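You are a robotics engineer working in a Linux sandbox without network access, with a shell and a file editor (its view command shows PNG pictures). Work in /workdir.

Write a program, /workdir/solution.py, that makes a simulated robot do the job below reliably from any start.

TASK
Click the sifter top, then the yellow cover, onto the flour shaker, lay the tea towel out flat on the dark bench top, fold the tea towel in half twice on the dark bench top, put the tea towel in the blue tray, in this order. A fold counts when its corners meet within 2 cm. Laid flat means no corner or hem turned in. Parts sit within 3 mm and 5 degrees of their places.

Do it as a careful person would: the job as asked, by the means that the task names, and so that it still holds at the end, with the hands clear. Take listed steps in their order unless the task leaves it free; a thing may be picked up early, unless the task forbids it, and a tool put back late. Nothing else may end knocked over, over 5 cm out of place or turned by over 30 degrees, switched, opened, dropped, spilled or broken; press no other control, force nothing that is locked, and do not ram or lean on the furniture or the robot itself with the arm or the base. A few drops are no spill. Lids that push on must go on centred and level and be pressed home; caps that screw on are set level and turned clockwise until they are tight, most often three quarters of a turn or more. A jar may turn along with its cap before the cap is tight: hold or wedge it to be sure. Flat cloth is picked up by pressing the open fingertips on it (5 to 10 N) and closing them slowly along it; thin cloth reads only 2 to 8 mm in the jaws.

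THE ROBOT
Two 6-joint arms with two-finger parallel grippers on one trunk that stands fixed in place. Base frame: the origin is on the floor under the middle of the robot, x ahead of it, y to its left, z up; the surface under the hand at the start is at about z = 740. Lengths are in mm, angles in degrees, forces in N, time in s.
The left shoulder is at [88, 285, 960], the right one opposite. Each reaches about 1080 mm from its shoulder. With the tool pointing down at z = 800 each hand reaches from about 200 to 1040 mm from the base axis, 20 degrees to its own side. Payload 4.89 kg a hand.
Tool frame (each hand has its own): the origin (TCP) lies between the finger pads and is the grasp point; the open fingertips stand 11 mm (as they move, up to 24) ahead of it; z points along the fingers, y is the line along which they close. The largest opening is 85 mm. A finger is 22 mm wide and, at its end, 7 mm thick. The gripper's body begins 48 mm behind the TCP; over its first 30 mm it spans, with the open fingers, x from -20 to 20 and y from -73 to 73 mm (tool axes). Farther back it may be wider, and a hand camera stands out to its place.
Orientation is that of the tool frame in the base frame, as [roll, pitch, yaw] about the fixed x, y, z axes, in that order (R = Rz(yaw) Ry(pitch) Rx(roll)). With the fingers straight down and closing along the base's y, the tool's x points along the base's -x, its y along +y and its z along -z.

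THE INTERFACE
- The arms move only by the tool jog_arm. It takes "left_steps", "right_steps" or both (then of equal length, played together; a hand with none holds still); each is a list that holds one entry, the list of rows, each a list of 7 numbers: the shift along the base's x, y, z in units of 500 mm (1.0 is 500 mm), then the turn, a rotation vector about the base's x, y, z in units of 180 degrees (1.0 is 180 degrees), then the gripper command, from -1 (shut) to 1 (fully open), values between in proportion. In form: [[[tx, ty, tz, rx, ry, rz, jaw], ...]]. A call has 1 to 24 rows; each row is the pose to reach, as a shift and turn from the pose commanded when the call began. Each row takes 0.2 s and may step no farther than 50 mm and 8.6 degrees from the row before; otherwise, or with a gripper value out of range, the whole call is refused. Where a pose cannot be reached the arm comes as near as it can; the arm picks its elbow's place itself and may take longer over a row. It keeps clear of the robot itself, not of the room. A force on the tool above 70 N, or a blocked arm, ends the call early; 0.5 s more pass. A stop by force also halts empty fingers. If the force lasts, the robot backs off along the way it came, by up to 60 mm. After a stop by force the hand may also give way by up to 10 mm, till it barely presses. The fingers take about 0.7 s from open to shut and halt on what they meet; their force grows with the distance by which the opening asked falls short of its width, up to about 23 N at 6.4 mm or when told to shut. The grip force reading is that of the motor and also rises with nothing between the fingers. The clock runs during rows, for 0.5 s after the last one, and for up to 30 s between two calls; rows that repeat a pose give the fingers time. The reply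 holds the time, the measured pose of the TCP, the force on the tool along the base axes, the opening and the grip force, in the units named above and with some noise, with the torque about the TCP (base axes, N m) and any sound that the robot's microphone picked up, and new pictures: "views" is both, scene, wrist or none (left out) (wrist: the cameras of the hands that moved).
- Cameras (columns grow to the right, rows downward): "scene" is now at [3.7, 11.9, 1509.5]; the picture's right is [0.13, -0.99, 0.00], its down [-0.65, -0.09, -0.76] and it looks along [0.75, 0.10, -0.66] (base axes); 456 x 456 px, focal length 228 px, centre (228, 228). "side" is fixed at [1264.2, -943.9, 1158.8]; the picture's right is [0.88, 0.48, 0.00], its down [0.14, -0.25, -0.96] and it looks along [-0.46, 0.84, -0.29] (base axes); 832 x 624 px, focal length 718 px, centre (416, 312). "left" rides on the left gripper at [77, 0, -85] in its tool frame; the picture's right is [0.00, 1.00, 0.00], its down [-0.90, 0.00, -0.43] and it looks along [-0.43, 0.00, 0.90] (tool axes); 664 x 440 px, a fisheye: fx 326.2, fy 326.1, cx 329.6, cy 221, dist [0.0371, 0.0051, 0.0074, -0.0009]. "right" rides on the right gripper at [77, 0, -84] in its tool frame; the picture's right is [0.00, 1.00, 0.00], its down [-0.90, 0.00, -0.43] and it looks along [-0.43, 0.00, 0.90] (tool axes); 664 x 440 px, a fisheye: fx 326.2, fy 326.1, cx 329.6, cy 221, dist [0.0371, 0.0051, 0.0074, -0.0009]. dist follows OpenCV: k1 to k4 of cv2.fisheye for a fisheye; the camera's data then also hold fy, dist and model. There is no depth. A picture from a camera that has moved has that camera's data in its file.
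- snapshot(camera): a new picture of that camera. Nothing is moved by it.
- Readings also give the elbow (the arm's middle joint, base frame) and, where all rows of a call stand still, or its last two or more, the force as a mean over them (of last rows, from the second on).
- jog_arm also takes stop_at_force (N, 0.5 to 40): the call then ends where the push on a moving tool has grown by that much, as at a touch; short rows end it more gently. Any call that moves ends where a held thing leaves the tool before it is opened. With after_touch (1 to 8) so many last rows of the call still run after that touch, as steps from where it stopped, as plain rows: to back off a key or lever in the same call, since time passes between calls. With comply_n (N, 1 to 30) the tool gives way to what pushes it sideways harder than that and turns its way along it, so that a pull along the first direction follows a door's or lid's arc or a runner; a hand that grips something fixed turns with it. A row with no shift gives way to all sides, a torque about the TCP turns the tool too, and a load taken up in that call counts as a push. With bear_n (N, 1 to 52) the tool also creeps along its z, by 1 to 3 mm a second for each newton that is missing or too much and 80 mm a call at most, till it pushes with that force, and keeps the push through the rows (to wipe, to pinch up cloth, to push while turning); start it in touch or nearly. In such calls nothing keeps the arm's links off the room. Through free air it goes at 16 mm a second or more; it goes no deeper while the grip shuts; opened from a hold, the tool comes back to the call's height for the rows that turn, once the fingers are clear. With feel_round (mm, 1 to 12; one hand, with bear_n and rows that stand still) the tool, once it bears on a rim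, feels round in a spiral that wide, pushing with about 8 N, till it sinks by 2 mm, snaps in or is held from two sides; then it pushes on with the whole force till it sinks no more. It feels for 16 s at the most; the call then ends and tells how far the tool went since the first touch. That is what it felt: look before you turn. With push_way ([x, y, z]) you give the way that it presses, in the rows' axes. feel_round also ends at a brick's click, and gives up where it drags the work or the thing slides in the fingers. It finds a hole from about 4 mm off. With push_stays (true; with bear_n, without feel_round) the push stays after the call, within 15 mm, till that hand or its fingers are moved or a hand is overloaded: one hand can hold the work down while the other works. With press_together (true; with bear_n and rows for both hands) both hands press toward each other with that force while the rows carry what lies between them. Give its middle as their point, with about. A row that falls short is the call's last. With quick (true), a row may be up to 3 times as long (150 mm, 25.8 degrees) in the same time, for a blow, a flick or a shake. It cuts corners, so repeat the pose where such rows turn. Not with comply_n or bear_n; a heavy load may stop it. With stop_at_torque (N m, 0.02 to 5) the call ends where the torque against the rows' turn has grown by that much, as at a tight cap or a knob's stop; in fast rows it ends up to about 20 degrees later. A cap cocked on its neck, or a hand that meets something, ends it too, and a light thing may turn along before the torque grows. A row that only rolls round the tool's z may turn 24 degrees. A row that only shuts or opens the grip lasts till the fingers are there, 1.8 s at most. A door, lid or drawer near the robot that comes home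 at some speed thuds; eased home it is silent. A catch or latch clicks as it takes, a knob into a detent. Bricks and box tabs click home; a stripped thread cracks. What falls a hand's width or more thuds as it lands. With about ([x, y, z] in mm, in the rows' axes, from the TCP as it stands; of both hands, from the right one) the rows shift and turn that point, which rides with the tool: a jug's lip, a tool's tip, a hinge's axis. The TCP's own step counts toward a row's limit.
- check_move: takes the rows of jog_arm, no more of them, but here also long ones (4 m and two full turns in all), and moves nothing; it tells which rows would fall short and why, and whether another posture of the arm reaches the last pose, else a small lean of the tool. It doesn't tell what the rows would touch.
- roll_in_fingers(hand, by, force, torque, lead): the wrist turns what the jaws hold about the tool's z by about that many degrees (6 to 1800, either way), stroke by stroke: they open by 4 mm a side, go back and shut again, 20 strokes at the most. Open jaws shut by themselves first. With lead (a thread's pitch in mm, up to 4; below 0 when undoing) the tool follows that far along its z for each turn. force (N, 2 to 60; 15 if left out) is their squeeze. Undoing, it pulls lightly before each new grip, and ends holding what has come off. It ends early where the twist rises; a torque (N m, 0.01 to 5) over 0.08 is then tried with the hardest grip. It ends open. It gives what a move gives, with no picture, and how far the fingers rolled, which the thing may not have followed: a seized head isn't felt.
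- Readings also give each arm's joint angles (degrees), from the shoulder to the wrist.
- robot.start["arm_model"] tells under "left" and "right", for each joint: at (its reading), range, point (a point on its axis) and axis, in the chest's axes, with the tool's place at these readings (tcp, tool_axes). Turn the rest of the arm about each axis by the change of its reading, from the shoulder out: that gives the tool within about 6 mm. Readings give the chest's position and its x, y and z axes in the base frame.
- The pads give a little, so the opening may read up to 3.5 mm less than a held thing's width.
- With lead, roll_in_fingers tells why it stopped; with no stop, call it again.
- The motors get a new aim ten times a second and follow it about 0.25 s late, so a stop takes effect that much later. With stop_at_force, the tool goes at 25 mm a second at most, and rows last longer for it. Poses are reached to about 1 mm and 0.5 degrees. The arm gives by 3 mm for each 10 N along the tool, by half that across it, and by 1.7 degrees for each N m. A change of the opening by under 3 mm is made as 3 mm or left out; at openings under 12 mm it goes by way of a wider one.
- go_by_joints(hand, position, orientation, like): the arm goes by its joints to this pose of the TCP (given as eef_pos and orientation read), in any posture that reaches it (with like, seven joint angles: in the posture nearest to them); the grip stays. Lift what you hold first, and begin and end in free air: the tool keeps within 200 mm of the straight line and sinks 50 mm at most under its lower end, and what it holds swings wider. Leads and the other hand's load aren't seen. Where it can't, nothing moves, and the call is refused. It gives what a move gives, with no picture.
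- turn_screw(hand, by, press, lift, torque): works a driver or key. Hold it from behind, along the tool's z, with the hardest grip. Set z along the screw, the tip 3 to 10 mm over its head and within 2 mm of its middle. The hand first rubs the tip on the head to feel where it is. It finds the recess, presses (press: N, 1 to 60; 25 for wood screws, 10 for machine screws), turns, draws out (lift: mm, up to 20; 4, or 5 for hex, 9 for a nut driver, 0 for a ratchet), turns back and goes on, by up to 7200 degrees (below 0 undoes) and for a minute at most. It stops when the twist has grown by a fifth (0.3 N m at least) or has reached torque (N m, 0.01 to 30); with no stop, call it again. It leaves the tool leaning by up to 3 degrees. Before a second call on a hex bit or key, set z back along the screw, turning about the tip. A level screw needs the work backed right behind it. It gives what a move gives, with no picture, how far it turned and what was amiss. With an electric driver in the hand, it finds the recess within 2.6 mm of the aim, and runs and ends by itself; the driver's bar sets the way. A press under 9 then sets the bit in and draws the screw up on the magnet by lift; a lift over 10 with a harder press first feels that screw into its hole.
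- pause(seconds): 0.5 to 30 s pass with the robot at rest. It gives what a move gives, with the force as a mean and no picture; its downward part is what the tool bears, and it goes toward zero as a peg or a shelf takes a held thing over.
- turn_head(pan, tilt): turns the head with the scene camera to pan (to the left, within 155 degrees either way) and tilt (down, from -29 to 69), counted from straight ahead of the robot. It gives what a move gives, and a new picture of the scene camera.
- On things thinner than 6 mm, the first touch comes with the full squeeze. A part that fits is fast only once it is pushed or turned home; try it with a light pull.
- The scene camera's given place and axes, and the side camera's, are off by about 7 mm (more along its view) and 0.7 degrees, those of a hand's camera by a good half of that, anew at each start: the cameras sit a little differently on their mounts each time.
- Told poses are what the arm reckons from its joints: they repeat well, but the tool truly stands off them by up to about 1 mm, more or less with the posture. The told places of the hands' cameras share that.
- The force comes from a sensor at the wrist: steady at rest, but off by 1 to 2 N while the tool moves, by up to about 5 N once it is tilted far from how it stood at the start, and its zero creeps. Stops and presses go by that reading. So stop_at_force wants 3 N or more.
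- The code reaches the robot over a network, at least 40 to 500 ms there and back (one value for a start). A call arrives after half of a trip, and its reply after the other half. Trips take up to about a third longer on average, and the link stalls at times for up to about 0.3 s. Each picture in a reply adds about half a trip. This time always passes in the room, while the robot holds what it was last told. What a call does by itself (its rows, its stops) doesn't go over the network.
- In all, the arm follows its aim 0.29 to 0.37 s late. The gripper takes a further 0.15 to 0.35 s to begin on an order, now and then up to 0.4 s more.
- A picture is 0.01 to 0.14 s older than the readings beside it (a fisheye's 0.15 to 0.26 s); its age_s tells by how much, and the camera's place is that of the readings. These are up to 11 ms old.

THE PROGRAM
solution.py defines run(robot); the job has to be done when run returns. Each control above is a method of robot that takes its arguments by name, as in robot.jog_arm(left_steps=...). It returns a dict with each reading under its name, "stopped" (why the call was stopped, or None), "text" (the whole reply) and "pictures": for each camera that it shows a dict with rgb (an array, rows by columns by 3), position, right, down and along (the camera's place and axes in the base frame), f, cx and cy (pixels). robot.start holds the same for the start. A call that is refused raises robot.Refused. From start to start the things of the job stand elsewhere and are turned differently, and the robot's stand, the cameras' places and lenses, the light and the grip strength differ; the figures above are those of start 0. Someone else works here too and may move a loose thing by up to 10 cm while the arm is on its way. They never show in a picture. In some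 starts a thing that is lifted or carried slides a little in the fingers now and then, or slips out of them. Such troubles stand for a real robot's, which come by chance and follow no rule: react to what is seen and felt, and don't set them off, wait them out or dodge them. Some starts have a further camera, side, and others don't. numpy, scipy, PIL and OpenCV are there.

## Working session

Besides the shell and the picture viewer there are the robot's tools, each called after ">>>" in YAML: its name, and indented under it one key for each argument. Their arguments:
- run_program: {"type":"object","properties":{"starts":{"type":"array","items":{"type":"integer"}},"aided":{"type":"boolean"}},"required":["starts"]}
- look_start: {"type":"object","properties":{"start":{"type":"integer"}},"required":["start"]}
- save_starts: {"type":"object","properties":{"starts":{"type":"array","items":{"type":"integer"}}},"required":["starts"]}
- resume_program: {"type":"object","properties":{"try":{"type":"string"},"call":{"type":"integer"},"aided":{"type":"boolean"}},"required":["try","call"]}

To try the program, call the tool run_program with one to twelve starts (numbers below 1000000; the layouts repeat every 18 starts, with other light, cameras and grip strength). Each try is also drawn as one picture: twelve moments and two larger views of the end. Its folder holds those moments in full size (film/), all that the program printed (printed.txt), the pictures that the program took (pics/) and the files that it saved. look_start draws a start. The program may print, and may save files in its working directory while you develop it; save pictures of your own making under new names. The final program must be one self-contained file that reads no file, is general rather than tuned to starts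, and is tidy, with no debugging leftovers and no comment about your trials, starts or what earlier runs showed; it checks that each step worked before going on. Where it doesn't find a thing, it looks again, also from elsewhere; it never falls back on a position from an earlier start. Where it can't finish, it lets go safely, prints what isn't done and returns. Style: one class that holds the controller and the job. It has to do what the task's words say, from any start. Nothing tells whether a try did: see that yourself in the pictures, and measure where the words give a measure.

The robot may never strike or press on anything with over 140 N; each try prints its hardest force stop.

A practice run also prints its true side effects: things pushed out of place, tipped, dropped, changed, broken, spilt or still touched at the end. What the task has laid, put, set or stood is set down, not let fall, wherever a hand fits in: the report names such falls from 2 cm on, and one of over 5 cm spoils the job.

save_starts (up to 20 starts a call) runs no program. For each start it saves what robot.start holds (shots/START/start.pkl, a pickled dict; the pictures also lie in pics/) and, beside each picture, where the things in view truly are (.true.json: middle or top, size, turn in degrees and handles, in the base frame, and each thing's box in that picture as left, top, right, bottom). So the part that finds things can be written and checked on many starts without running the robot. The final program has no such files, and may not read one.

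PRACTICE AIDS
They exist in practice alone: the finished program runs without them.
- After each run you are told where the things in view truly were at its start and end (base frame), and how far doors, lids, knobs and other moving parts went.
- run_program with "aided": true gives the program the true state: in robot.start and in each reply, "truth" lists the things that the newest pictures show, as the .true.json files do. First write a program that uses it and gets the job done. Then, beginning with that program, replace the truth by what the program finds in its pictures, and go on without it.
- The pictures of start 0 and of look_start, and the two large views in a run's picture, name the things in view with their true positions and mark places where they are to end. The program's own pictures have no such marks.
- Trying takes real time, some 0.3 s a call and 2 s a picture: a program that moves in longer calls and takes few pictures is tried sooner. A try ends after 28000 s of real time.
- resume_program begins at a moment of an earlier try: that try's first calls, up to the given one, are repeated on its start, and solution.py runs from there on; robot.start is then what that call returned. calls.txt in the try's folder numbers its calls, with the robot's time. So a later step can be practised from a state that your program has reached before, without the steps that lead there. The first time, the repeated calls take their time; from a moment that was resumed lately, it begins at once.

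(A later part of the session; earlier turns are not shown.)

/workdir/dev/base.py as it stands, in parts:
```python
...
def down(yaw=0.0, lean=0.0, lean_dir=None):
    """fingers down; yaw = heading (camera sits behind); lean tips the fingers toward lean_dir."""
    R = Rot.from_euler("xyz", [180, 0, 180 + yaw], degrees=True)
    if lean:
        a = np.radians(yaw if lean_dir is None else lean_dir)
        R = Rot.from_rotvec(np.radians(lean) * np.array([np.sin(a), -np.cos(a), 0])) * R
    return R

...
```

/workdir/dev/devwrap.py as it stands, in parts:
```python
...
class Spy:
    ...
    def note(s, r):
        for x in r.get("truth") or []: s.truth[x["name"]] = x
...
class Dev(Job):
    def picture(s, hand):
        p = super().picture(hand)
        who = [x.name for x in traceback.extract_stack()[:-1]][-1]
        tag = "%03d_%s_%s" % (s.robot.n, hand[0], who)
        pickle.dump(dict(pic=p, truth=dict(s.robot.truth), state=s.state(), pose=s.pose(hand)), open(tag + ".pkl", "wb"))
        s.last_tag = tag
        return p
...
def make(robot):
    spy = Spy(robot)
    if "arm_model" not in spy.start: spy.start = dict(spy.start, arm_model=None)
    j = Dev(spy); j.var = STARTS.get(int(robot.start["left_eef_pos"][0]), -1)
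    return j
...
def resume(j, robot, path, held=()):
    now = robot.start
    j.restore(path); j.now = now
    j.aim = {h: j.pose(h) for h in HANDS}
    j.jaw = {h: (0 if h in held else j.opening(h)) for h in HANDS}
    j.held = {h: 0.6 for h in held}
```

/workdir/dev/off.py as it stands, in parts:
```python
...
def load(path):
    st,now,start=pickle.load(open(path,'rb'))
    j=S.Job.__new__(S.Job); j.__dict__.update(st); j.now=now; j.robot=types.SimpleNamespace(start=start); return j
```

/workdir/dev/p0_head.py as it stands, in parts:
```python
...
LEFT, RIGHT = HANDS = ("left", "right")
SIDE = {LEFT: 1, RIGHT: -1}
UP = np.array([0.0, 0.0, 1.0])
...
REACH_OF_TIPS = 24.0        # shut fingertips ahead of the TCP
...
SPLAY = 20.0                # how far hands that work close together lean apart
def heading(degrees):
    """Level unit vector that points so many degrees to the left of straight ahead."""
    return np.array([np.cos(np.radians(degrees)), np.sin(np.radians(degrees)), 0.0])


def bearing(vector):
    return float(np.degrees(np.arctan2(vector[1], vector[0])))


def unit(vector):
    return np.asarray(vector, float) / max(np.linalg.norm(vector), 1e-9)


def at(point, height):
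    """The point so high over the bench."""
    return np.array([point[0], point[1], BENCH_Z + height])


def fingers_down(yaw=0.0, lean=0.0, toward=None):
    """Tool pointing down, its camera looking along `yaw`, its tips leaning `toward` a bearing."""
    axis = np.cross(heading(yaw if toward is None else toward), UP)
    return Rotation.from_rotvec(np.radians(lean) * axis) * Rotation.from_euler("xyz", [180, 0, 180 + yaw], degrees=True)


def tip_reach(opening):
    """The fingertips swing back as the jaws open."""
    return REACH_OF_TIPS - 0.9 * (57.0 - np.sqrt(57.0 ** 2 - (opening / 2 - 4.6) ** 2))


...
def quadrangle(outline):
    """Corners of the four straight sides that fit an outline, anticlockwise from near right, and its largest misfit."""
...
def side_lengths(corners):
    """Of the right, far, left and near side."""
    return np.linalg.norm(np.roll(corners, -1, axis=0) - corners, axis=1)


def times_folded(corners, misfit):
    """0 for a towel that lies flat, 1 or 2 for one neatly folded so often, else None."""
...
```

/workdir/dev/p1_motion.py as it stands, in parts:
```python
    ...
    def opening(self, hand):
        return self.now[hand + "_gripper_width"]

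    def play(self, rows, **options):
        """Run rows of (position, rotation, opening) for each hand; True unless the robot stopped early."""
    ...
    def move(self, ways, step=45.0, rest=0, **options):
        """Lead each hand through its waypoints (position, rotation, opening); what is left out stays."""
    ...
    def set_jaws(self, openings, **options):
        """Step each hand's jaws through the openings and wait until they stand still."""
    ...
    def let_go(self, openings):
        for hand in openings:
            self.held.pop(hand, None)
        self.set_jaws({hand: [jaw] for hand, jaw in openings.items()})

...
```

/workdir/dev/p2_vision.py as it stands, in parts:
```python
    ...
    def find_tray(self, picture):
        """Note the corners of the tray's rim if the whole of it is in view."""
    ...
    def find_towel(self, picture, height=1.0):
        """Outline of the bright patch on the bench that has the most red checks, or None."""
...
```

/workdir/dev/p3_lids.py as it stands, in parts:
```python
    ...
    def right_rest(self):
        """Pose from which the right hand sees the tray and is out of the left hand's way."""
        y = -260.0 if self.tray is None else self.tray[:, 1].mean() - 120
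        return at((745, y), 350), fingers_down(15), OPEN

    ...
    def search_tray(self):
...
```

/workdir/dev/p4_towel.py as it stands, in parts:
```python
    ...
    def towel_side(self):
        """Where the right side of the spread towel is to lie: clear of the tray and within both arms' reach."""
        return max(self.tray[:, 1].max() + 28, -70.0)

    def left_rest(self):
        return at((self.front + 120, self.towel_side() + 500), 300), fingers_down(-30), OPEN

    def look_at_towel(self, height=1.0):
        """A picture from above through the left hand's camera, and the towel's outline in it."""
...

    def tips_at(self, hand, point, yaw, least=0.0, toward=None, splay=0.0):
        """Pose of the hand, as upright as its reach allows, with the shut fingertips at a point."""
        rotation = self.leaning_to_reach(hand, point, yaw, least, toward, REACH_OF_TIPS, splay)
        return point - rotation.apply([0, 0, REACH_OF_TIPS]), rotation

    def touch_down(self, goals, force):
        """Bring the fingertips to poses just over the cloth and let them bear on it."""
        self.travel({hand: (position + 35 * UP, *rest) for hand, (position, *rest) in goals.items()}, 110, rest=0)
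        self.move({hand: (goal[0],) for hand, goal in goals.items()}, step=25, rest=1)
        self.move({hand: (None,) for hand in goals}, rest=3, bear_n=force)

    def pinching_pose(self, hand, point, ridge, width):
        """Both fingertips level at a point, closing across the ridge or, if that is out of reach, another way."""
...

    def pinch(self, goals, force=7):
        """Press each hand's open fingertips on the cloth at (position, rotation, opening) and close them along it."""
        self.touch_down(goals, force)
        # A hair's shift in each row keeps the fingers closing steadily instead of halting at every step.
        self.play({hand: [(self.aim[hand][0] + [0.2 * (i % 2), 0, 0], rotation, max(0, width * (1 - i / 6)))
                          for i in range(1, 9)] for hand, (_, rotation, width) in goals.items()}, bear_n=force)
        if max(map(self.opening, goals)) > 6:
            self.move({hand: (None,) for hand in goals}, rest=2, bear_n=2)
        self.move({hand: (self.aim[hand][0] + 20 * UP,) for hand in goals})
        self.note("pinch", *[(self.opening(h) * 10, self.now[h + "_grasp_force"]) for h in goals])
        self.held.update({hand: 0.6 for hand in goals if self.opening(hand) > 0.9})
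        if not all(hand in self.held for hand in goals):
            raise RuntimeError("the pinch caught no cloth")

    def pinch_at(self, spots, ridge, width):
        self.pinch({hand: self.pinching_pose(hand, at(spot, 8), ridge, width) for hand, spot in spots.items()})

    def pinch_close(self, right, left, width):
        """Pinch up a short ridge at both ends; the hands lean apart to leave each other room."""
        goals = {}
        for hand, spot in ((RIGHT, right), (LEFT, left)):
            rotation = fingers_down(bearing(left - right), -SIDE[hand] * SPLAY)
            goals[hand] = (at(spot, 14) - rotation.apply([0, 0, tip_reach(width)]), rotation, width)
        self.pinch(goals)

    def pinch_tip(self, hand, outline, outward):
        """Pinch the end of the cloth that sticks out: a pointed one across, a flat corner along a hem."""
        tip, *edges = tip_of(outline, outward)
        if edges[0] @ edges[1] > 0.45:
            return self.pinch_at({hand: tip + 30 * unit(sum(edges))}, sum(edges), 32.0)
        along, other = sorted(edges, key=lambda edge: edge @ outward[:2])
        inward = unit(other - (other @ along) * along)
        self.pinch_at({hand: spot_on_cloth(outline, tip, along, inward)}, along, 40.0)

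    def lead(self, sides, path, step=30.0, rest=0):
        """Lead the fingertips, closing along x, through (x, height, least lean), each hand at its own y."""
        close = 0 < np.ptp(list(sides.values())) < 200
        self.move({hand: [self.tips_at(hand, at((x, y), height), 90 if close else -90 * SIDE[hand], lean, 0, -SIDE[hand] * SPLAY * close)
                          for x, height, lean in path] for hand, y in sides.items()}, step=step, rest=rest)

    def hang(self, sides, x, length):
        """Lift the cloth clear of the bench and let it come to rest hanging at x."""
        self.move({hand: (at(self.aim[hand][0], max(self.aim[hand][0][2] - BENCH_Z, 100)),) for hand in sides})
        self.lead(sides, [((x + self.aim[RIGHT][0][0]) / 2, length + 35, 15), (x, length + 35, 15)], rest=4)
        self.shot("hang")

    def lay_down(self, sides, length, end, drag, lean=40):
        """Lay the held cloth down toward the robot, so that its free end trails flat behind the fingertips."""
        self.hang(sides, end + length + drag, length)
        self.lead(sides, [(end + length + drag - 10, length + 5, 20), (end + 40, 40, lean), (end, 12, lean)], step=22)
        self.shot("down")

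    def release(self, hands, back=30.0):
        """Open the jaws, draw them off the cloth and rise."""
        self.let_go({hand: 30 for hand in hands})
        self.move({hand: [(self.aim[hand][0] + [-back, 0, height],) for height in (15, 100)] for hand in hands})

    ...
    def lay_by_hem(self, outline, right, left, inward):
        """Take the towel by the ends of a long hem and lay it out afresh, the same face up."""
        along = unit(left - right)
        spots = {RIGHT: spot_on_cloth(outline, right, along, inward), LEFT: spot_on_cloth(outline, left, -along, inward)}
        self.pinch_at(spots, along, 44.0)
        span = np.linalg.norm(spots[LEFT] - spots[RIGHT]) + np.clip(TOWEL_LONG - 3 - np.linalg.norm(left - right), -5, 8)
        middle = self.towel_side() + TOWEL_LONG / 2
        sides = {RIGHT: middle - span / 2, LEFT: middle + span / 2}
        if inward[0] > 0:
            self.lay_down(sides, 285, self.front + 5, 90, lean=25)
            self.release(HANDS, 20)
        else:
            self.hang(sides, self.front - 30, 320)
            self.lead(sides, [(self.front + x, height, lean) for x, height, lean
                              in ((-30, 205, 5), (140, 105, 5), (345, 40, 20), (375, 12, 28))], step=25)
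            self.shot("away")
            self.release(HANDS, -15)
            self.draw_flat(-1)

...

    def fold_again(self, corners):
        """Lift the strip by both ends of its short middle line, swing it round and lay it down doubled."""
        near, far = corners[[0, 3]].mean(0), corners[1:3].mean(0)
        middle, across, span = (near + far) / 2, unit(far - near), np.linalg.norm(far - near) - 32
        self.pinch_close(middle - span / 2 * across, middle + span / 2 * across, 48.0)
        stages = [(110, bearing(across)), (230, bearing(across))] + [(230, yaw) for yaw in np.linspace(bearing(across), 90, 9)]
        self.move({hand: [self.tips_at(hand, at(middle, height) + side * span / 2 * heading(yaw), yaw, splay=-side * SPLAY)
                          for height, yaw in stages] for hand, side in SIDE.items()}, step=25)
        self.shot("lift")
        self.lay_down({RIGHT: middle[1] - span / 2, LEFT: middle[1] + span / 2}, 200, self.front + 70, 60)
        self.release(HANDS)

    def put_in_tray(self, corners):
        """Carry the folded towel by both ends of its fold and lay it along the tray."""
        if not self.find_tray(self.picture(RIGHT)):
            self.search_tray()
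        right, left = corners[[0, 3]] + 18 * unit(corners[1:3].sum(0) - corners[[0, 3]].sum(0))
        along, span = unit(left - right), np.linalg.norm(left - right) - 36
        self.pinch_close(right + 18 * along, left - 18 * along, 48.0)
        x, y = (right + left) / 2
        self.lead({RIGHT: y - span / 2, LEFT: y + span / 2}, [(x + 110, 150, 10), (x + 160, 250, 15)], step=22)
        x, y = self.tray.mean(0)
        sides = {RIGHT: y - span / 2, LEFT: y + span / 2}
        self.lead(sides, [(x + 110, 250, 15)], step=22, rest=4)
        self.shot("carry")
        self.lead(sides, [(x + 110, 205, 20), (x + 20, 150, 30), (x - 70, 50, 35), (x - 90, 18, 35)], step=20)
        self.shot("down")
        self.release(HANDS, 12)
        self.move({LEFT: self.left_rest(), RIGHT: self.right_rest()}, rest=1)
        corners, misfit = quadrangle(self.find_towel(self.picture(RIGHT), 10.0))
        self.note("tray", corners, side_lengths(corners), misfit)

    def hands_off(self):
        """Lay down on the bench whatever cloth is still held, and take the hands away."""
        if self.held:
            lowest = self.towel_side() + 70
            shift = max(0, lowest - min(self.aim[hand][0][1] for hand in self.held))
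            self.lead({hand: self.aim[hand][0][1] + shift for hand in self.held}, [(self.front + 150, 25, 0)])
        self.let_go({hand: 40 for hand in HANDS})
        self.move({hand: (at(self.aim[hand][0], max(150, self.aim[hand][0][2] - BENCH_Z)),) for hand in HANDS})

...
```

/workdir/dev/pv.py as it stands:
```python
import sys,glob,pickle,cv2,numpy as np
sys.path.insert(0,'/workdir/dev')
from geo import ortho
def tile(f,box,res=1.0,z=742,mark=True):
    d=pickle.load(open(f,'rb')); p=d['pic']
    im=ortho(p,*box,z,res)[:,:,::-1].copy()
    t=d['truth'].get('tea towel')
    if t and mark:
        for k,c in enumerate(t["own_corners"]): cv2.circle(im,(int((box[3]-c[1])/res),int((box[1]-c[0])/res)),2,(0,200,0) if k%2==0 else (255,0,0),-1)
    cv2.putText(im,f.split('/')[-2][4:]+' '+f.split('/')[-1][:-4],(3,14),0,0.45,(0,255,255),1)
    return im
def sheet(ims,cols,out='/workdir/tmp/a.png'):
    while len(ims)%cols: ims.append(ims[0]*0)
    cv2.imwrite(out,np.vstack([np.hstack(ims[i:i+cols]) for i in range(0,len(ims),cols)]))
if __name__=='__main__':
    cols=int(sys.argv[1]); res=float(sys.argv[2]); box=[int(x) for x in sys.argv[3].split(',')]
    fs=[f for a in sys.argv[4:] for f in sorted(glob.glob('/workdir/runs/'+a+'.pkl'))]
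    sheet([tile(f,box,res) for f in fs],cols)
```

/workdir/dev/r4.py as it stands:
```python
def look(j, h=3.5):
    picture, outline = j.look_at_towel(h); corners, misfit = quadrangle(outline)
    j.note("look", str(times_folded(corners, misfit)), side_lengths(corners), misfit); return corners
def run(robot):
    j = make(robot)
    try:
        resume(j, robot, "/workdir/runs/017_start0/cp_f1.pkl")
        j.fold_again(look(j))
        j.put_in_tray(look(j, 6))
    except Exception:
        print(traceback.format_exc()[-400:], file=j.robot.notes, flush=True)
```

View /workdir/tmp/a.png

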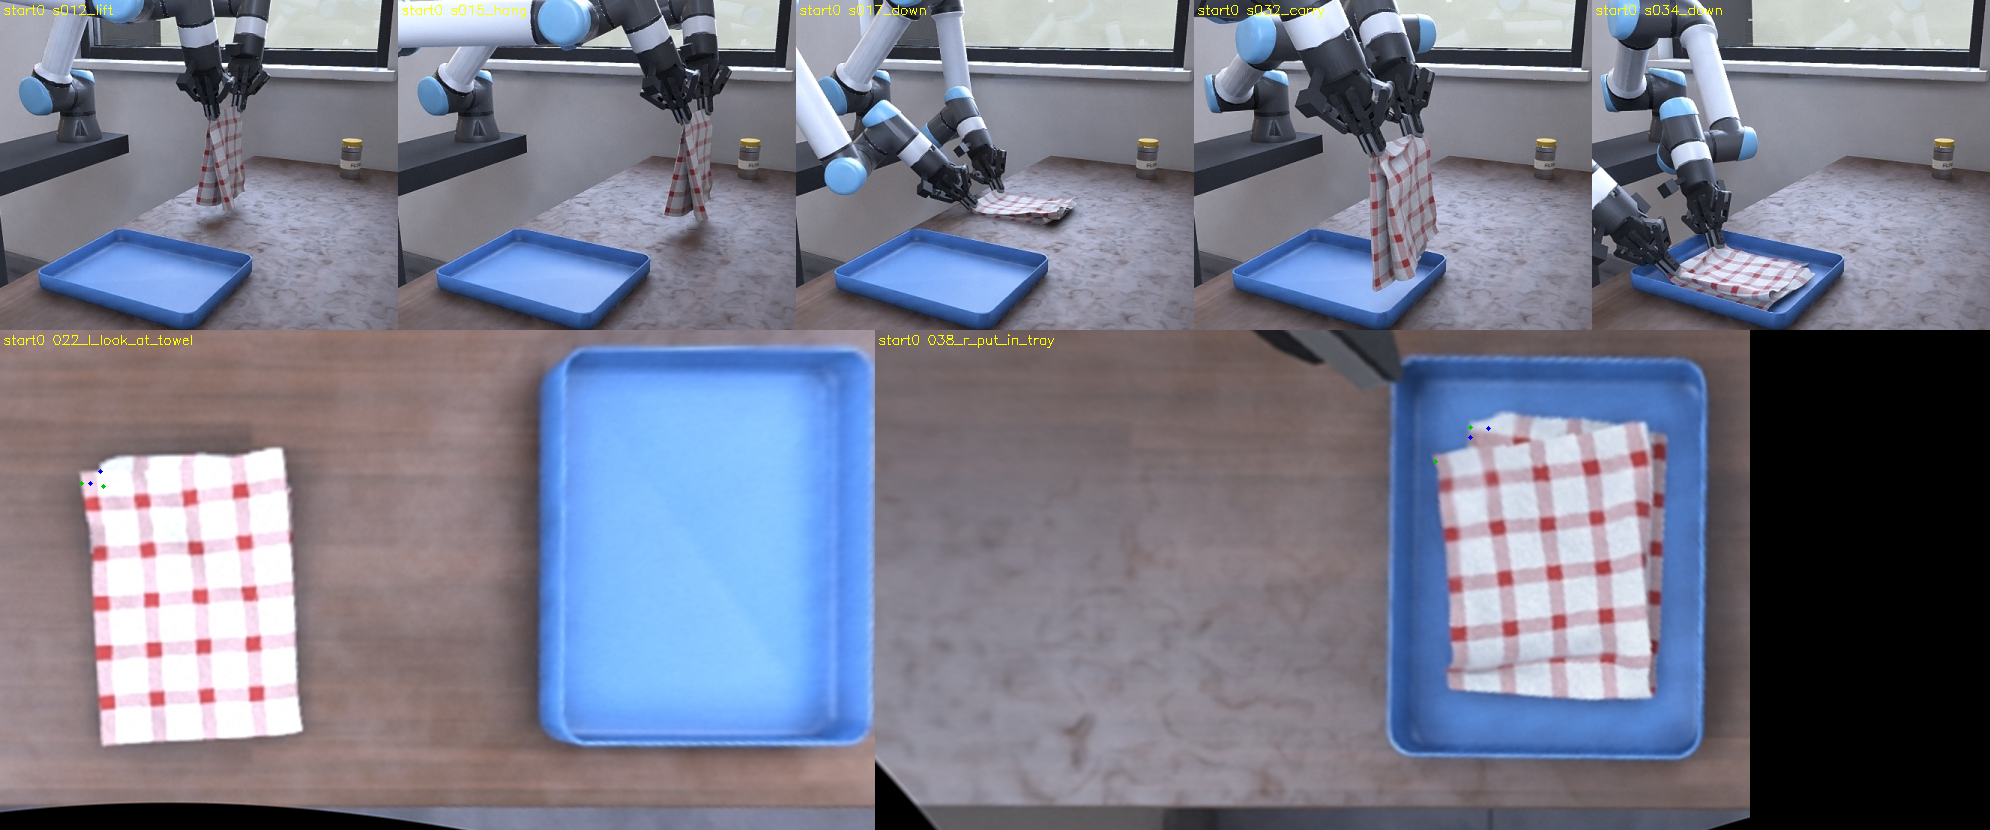

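```bash
cd /workdir/dev; python3 - <<'E'
s=open('p4_towel.py').read()
a=s.index("    def pinch(self"); b=s.index("    def pinch_at")
s=s[:a]+'''    def pinch(self, goals, shift=(0, 0, 0)):
        """Press each hand's open fingertips on the cloth at (position, rotation, opening) and close them along it."""
        self.touch_down(goals, 7)
        # A hair's shift in each row keeps the fingers closing steadily instead of halting at every step.
        self.play({hand: [(self.aim[hand][0] + share * np.array(shift) + [0.2 * (i % 2), 0, 0], rotation, width * (1 - share))
                          for i, share in enumerate(np.minimum(np.arange(1, 9) / 6, 1), 1)]
                   for hand, (_, rotation, width) in goals.items()}, bear_n=7)
        self.move({hand: [(self.aim[hand][0] + lift * UP,) for lift in (0.5, 1, 2, 4, 10, 20)] for hand in goals})
        self.note("pinch", *[(self.opening(h) * 10, self.now[h + "_grasp_force"]) for h in goals])
        self.held.update({hand: 0.6 for hand in goals if self.opening(hand) > 0.9})
        if not all(hand in self.held for hand in goals):
            raise RuntimeError("the pinch caught no cloth")

'''+s[b:]
a=s.index("    def pinch_close"); b=s.index("    def pinch_tip")
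s=s[:a]+s[b:]
a=s.index("    def release(")
s=s[:a]+'''    def lay_away(self, sides, length, end, floor=0.0, lean=0):
        """Draw the held cloth in over the bench's edge, which turns out its hanging corners, and lay it down."""
        self.hang(sides, self.front - 30, length)
        self.lead(sides, [(self.front - 30, length - 80, 0), (self.front + 0.45 * length, 0.3 * length + 20 + 4 * floor, 0),
                          (end - 30, 40 + floor, 0.7 * lean), (end, 12 + floor, lean)], step=25)
        self.shot("away")

'''+s[a:]
s=s.replace('''            self.hang(sides, self.front - 30, 320)
            self.lead(sides, [(self.front + x, height, lean) for x, height, lean
                              in ((-30, 205, 5), (140, 105, 5), (345, 40, 20), (375, 12, 28))], step=25)
            self.shot("away")
''','''            self.lay_away(sides, 285, self.front + 375, lean=28)
''')
a=s.index("    def fold_again"); b=s.index("    def hands_off")
s=s[:a]+'''    def fold_again(self, corners):
        """Lift the strip by both ends of its short middle line, swing it round and lay it down doubled."""
        near, far = corners[[0, 3]].mean(0), corners[1:3].mean(0)
        middle, yaw, span = (near + far) / 2, bearing(far - near), np.linalg.norm(far - near) - 24
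        goals = {}
        for hand, side in SIDE.items():
            rotation = fingers_down(yaw, -side * SPLAY)
            goals[hand] = (at(middle, 12) + side * span / 2 * heading(yaw) - rotation.apply([0, 0, tip_reach(48)]), rotation, 48)
        self.pinch(goals)
        span = np.linalg.norm((self.tips(LEFT) - self.tips(RIGHT))[:2])
        stages = [(110, yaw)] + [(235, turn) for turn in np.linspace(yaw, 90, 9)]
        self.move({hand: [self.tips_at(hand, at(middle, height) + side * span / 2 * heading(turn), turn, splay=-side * SPLAY)
                          for height, turn in stages] for hand, side in SIDE.items()}, step=25)
        self.lay_away({hand: self.towel_side() + 120 + side * span / 2 for hand, side in SIDE.items()}, 205, self.front + 240)
        self.release(HANDS, -25)

    def put_in_tray(self, corners):
        """Carry the folded towel by its fold and draw it in over the tray's rim."""
        self.move({LEFT: self.left_rest()})
        if not self.find_tray(self.picture(RIGHT)):
            self.search_tray()
        spine, along = corners[1:3].mean(0), unit(corners[2] - corners[1])
        inward = np.array([-along[1], along[0], 0])
        self.pinch({RIGHT: self.pinching_pose(RIGHT, at(spine, 12) + 13 * inward, along, 52.0)}, 26 * inward)
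        self.lead({RIGHT: spine[1]}, [(spine[0] - 130, 140, 0), (spine[0] - 180, 235, 0)], step=22)
        x, y = self.tray.mean(0)
        self.lead({RIGHT: y}, [(self.front + 50, 260, 0)], step=25)
        self.lay_away({RIGHT: y}, 195, x + 92, floor=6.0)
        self.release([RIGHT], -20)
        self.move({RIGHT: self.right_rest()}, rest=1)
        corners, misfit = quadrangle(self.find_towel(self.picture(RIGHT), 10.0))
        self.note("tray", corners, side_lengths(corners), misfit)

'''+s[b:]
s=s.replace('''    def tips_at(''','''    def tips(self, hand):
        return self.aim[hand][0] + self.aim[hand][1].apply([0, 0, REACH_OF_TIPS])

    def tips_at(''')
s=s.replace('''        self.lead(sides, [((x + self.aim[RIGHT][0][0]) / 2, length + 35, 15), (x, length + 35, 15)], rest=4)''','''        self.lead(sides, [((x + self.aim[RIGHT][0][0]) / 2, length + 35, lean), (x, length + 35, lean)], rest=4)''')
s=s.replace("def hang(self, sides, x, length):","def hang(self, sides, x, length, lean=0):").replace("self.hang(sides, end + length + drag, length)","self.hang(sides, end + length + drag, length, 15)")
open('p4_towel.py','w').write(s)
E
cat > view.sh <<'E'
#!/bin/bash
# view.sh 'shots glob' box 'pkl glob'...
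cd /workdir/dev; python3 sh.py 5 ${CROP:-100,680,60,540} 0.68 "$1"; box=$2; shift; shift; python3 pv.py 2 ${RES:-0.8} $box "$@"; python3 - <<'P'
import cv2,numpy as np
a=cv2.imread('/workdir/tmp/a.png'); b=cv2.imread('/workdir/tmp/b.png'); w=max(a.shape[1],b.shape[1])
cv2.imwrite('/workdir/tmp/a.png',np.vstack([np.pad(x,((0,0),(0,w-x.shape[1]),(0,0))) for x in (b,a)]))
P
E
chmod +x view.sh; ./mk.sh p0_head.py p1_motion.py p2_vision.py p3_lids.py p4_towel.py devwrap.py r4.py; python3 fake.py | sort | uniq -c
```

```text
ok
      1 013_start0 -70.0
      1 013_start2 -0.08497923242452998
```

>>> resume_program:
  try: "017_start0"
  call: 141
  aided: true

```text
start 0: the program ran to its end; ended at 356 s after 38 calls; force stops 0; side effects: none; picture: runs/019_start0/film.png
truly, at the start (base frame, mm): flour shaker middle [653.0, 537.0, 784.0], turned -114.0 degrees; sifter top middle [682.0, 343.0, 751.0], turned 150.0 degrees; shaker cover middle [765.0, 599.0, 747.0], turned 11.0 degrees; tea towel middle [860.0, 106.0, 760.0], its own corners [[804.0, 229.0, 741.0], [800.0, 120.0, 741.0], [970.0, 1.0, 741.0], [823.0, 46.0, 773.0]], 20% lying open; dark bench top top [885.0, 100.0, 740.0], turned -90.0 degrees; linen tray top [780.0, -245.0, 744.0], turned -90.0 degrees; blue tray middle [780.0, -245.0, 755.0], turned -90.0 degrees
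truly, at the end (base frame, mm): flour shaker middle [926.0, 571.0, 784.0], turned -115.0 degrees; sifter top middle [926.0, 571.0, 831.0], turned 147.0 degrees; shaker cover middle [926.0, 571.0, 841.0], turned 12.0 degrees; tea towel middle [782.0, -243.0, 748.0], its own corners [[671.0, -173.0, 745.0], [672.0, -178.0, 748.0], [671.0, -175.0, 750.0], [700.0, -153.0, 747.0]], 27% lying open; dark bench top top [885.0, 100.0, 740.0], turned -90.0 degrees; linen tray top [780.0, -245.0, 744.0], turned -90.0 degrees; blue tray middle [780.0, -245.0, 755.0], turned -90.0 degrees
```

```bash
cd /workdir/runs; d=$(ls -d 019*); cat $d/notes.txt; /workdir/dev/view.sh "$d/s0" 560,960,-400,200 "$d/02?_l_look*" "$d/*put_in_tray"
```

```text
look #3 t282 1 [155,439,157,432] 7 | open 0.51 top 10 gaps [7, 8, 426, 433, 434, 441]
pinch #8 t296 [44,22] [32,23] 
look #20 t322 2 [220,156,219,159] 3 | open 0.26 top 16 gaps [5, 7, 7, 7, 9, 11]
pinch #27 t336 [37,23] 
tray #38 t356 [214,149,229,180] 23 | open 0.27 top 25 gaps [3, 5, 5, 35, 36, 37]
```

View /workdir/tmp/a.png

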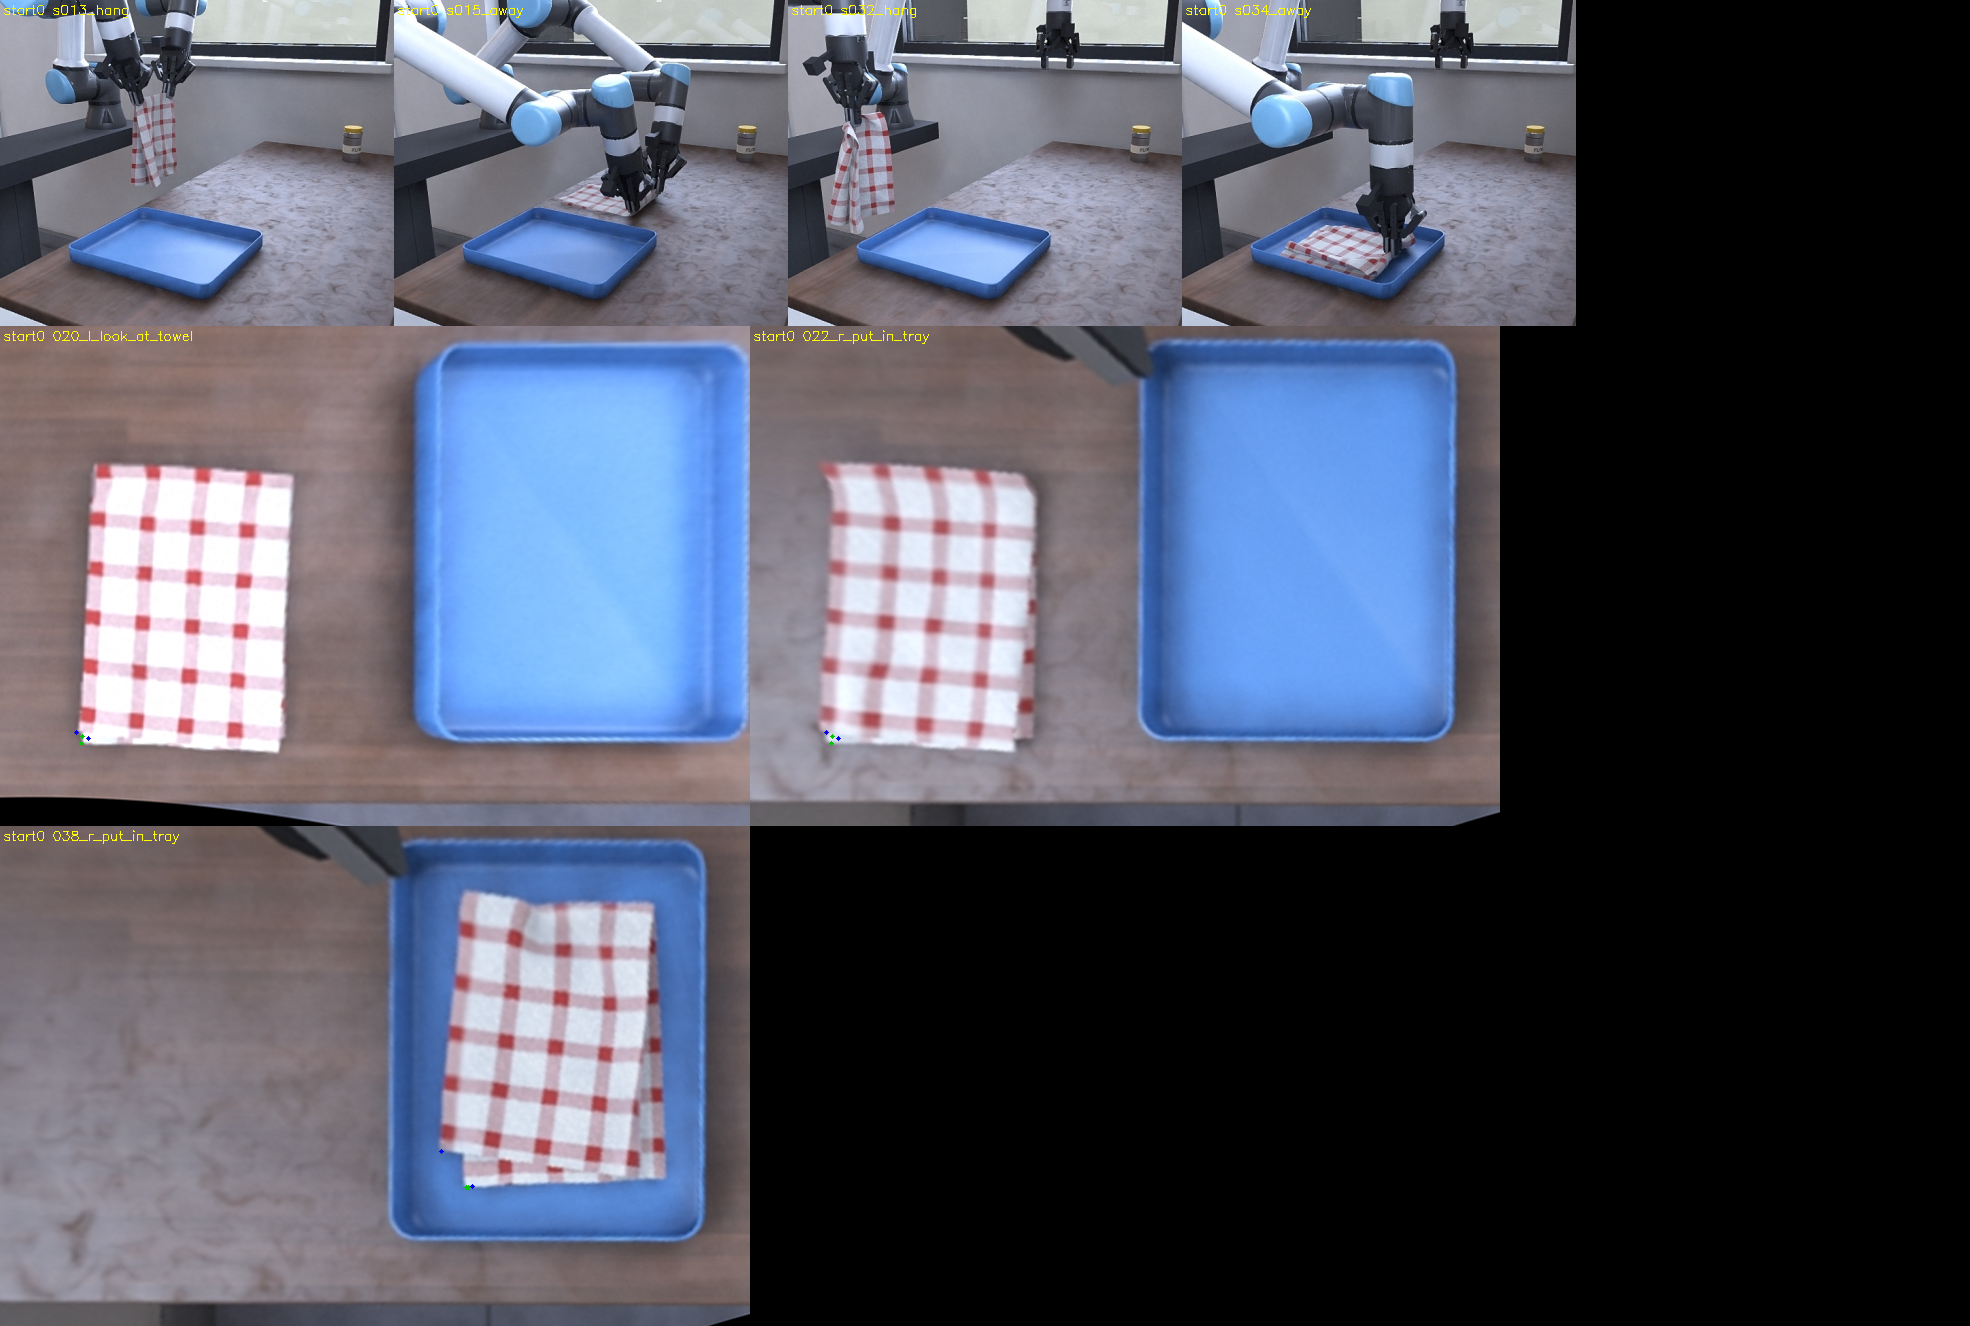

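```bash
cd /workdir/dev; python3 - <<'E'
s=open('p4_towel.py').read()
a=s.index("    def put_in_tray"); b=s.index("    def hands_off")
s=s[:a]+'''    def put_in_tray(self, corners):
        """Slide the open end of the folded towel out over the bench's edge, take all its layers and lay it in the tray."""
        self.move({LEFT: self.left_rest()})
        if not self.find_tray(self.picture(RIGHT)):
            self.search_tray()
        x, y = corners[[0, 3]].mean(0)
        self.touch_down({RIGHT: (*self.tips_at(RIGHT, at((x + 55, y), 14), 90), 0)}, 6)
        self.move({RIGHT: (self.aim[RIGHT][0] + [self.front - 30 - x, 0, 0],)}, step=10)
        self.move({RIGHT: (self.aim[RIGHT][0] + 70 * UP,)})
        position, rotation = self.tips_at(RIGHT, at((self.front - 2, y), 6), 90, 60, 0)
        self.move({RIGHT: [(position - rotation.apply([0, 0, 70]) + 25 * UP, rotation, 75),
                           (position - rotation.apply([0, 0, 55]),), (position,)]}, step=25, rest=1)
        self.shot("open")
        self.picture(RIGHT)
        self.set_jaws({RIGHT: [0]})
        self.note("pinch", (self.opening(RIGHT) * 10, self.now["right_grasp_force"]))
        self.held[RIGHT] = 0.6
        self.lead({RIGHT: y}, [(self.front + 20, 50, 55), (self.front + 110, 150, 35), (self.front + 180, 250, 15)], step=22)
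        x, y = self.tray.mean(0)
        self.lead({RIGHT: y}, [(x + 115, 250, 15)], step=22, rest=4)
        self.shot("carry")
        self.lead({RIGHT: y}, [(x + 115, 200, 20), (x + 30, 140, 30), (x - 50, 50, 35), (x - 70, 20, 35)], step=20)
        self.shot("down")
        self.let_go({RIGHT: 26})
        self.move({RIGHT: [(self.aim[RIGHT][0] + shift,) for shift in ([-25, 0, 30], [-25, 0, 100])]}, step=20)
        self.move({RIGHT: self.right_rest()}, rest=1)
        corners, misfit = quadrangle(self.find_towel(self.picture(RIGHT), 10.0))
        self.note("tray", corners, side_lengths(corners), misfit)

'''+s[b:]
open('p4_towel.py','w').write(s)
E
cat > r5.py <<'E'
def look(j, h=3.5):
    picture, outline = j.look_at_towel(h); corners, misfit = quadrangle(outline)
    j.note("look", str(times_folded(corners, misfit)), side_lengths(corners), misfit); return corners
def run(robot):
    j = make(robot)
    try:
        resume(j, robot, "/workdir/runs/017_start0/cp_f1.pkl")
        j.put_in_tray(look(j, 6))
    except Exception:
        print(traceback.format_exc()[-400:], file=j.robot.notes, flush=True)
E
./mk.sh p0_head.py p1_motion.py p2_vision.py p3_lids.py p4_towel.py devwrap.py r5.py; python3 fake.py | sort | uniq -c; grep -n "" ../runs/019_start0/calls.txt | sed -n '1,3p;18,22p;158,163p'
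```

```text
ok
      1 013_start0 -70.0
      1 013_start2 -0.08497923242452998
1:1 2.9 s jog_arm
2:2 3.0 s snapshot
3:3 3.2 s snapshot
18:18 27.4 s jog_arm
19:19 29.8 s jog_arm
20:20 31.1 s jog_arm
21:21 32.8 s jog_arm
22:22 33.8 s jog_arm
158:158 315.5 s jog_arm
159:159 318.4 s jog_arm
160:160 322.1 s jog_arm
161:161 322.2 s snapshot
162:162 324.4 s jog_arm
163:163 324.4 s snapshot
```

>>> resume_program:
  try: "019_start0"
  call: 161
  aided: true

```text
start 0: the program ran to its end; ended at 362 s after 23 calls; force stops 0; side effects: none; picture: runs/020_start0/film.png
truly, at the start (base frame, mm): flour shaker middle [653.0, 537.0, 784.0], turned -114.0 degrees; sifter top middle [682.0, 343.0, 751.0], turned 150.0 degrees; shaker cover middle [765.0, 599.0, 747.0], turned 11.0 degrees; tea towel middle [860.0, 106.0, 760.0], its own corners [[804.0, 229.0, 741.0], [800.0, 120.0, 741.0], [970.0, 1.0, 741.0], [823.0, 46.0, 773.0]], 20% lying open; dark bench top top [885.0, 100.0, 740.0], turned -90.0 degrees; linen tray top [780.0, -245.0, 744.0], turned -90.0 degrees; blue tray middle [780.0, -245.0, 755.0], turned -90.0 degrees
truly, at the end (base frame, mm): flour shaker middle [926.0, 571.0, 784.0], turned -115.0 degrees; sifter top middle [926.0, 571.0, 831.0], turned 147.0 degrees; shaker cover middle [926.0, 571.0, 841.0], turned 12.0 degrees; tea towel middle [799.0, -266.0, 758.0], its own corners [[831.0, -176.0, 745.0], [712.0, -246.0, 745.0], [700.0, -224.0, 745.0], [709.0, -209.0, 745.0]], 23% lying open; dark bench top top [885.0, 100.0, 740.0], turned -90.0 degrees; linen tray top [780.0, -245.0, 744.0], turned -90.0 degrees; blue tray middle [780.0, -245.0, 755.0], turned -90.0 degrees
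```

```bash
cd /workdir/runs; d=$(ls -d 020*); cat $d/notes.txt; CROP=50,630,100,580 RES=1 /workdir/dev/view.sh "$d/s0" 510,960,-400,200 "$d/*put_in_tray"; cut -c1-150 $d/log.txt | sed -n '7,15p'
```

```text
look #3 t325 2 [219,156,220,158] 5 | open 0.26 top 16 gaps [5, 7, 7, 7, 9, 11]
pinch #14 t342 [140,23] 
tray #23 t362 [245,159,195,131] 15 | open 0.23 top 42 gaps [17, 25, 37, 126, 138, 139]
7 t=331.8 put_in_tray>touch_down {} | r [680.0, 57.3, 777.8] F[0.5, -0.1, 0.1] w0.0 g18.8 
8 t=333.3 put_in_tray>touch_down {'bear_n': 6} | r [680.3, 57.6, 767.8] F[0.2, 0.1, 0.9] w0.0 g18.9 
9 t=335.6 put_in_tray {} | r [602.6, 57.2, 768.1] F[0.9, -0.2, 0.2] w0.0 g18.9 
10 t=336.6 put_in_tray {} | r [602.2, 57.0, 837.6] F[0.4, 0.0, -1.0] w0.0 g18.6 
11 t=340.1 put_in_tray {} | r [553.8, 57.1, 757.3] F[2.1, -0.4, -1.4] w75.7 g0.0 
12 snapshot {'camera': 'side'} put_in_tray>_shot
13 snapshot {'camera': 'right'} put_in_tray>picture>picture
14 t=342.3 put_in_tray>set_jaws {} | r [553.8, 57.1, 757.5] F[2.0, -0.6, -0.7] w14.0 g23.2 
15 t=346.2 put_in_tray>lead {} | r [751.6, 57.6, 1013.3] F[0.5, -0.3, -1.2] w12.9 g22.8 
```

View /workdir/tmp/a.png

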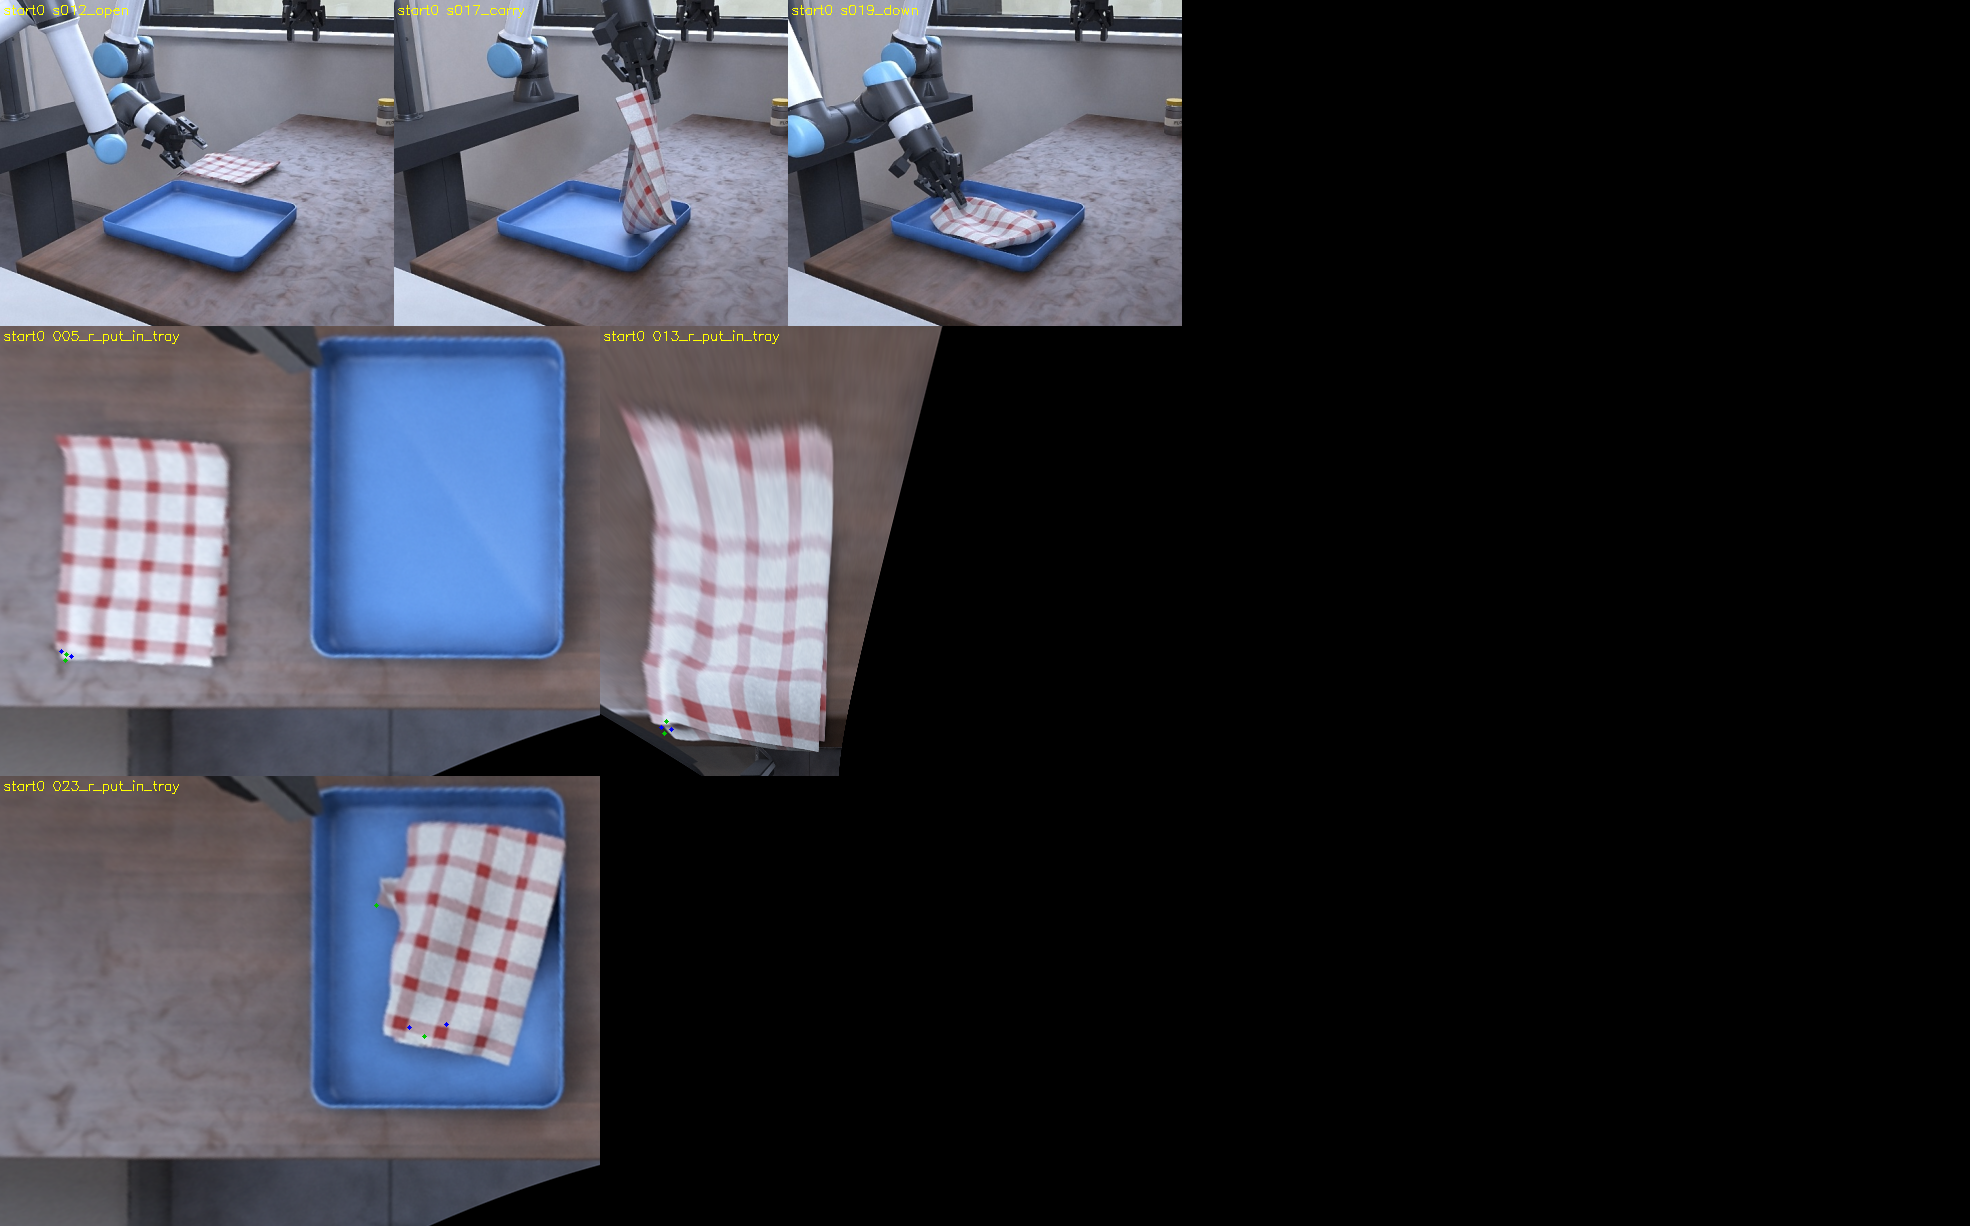

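```bash
cd /workdir/dev; python3 - <<'E'
import pickle,glob,cv2,numpy as np
R='/workdir/runs/020_start0/'
d=pickle.load(open(glob.glob(R+'013*')[0],'rb')); print(d['truth']['tea towel']['own_corners'], d['state']['front'])
a=d['pic']['rgb'][:,:,::-1]
b=cv2.resize(cv2.imread(R+'s012_open.jpg')[290:400,270:470],None,fx=4,fy=4,interpolation=cv2.INTER_CUBIC)
c=cv2.resize(cv2.imread(R+'s017_carry.jpg')[210:450,330:510],None,fx=440/240,fy=440/240,interpolation=cv2.INTER_CUBIC)
cv2.imwrite('/workdir/tmp/a.png',np.hstack([a,b,c]))
E
```

```text
[[565.0, 134.0, 728.0], [557.0, 129.0, 736.0], [553.0, 136.0, 736.0], [559.0, 139.0, 743.0]] 577.5
```

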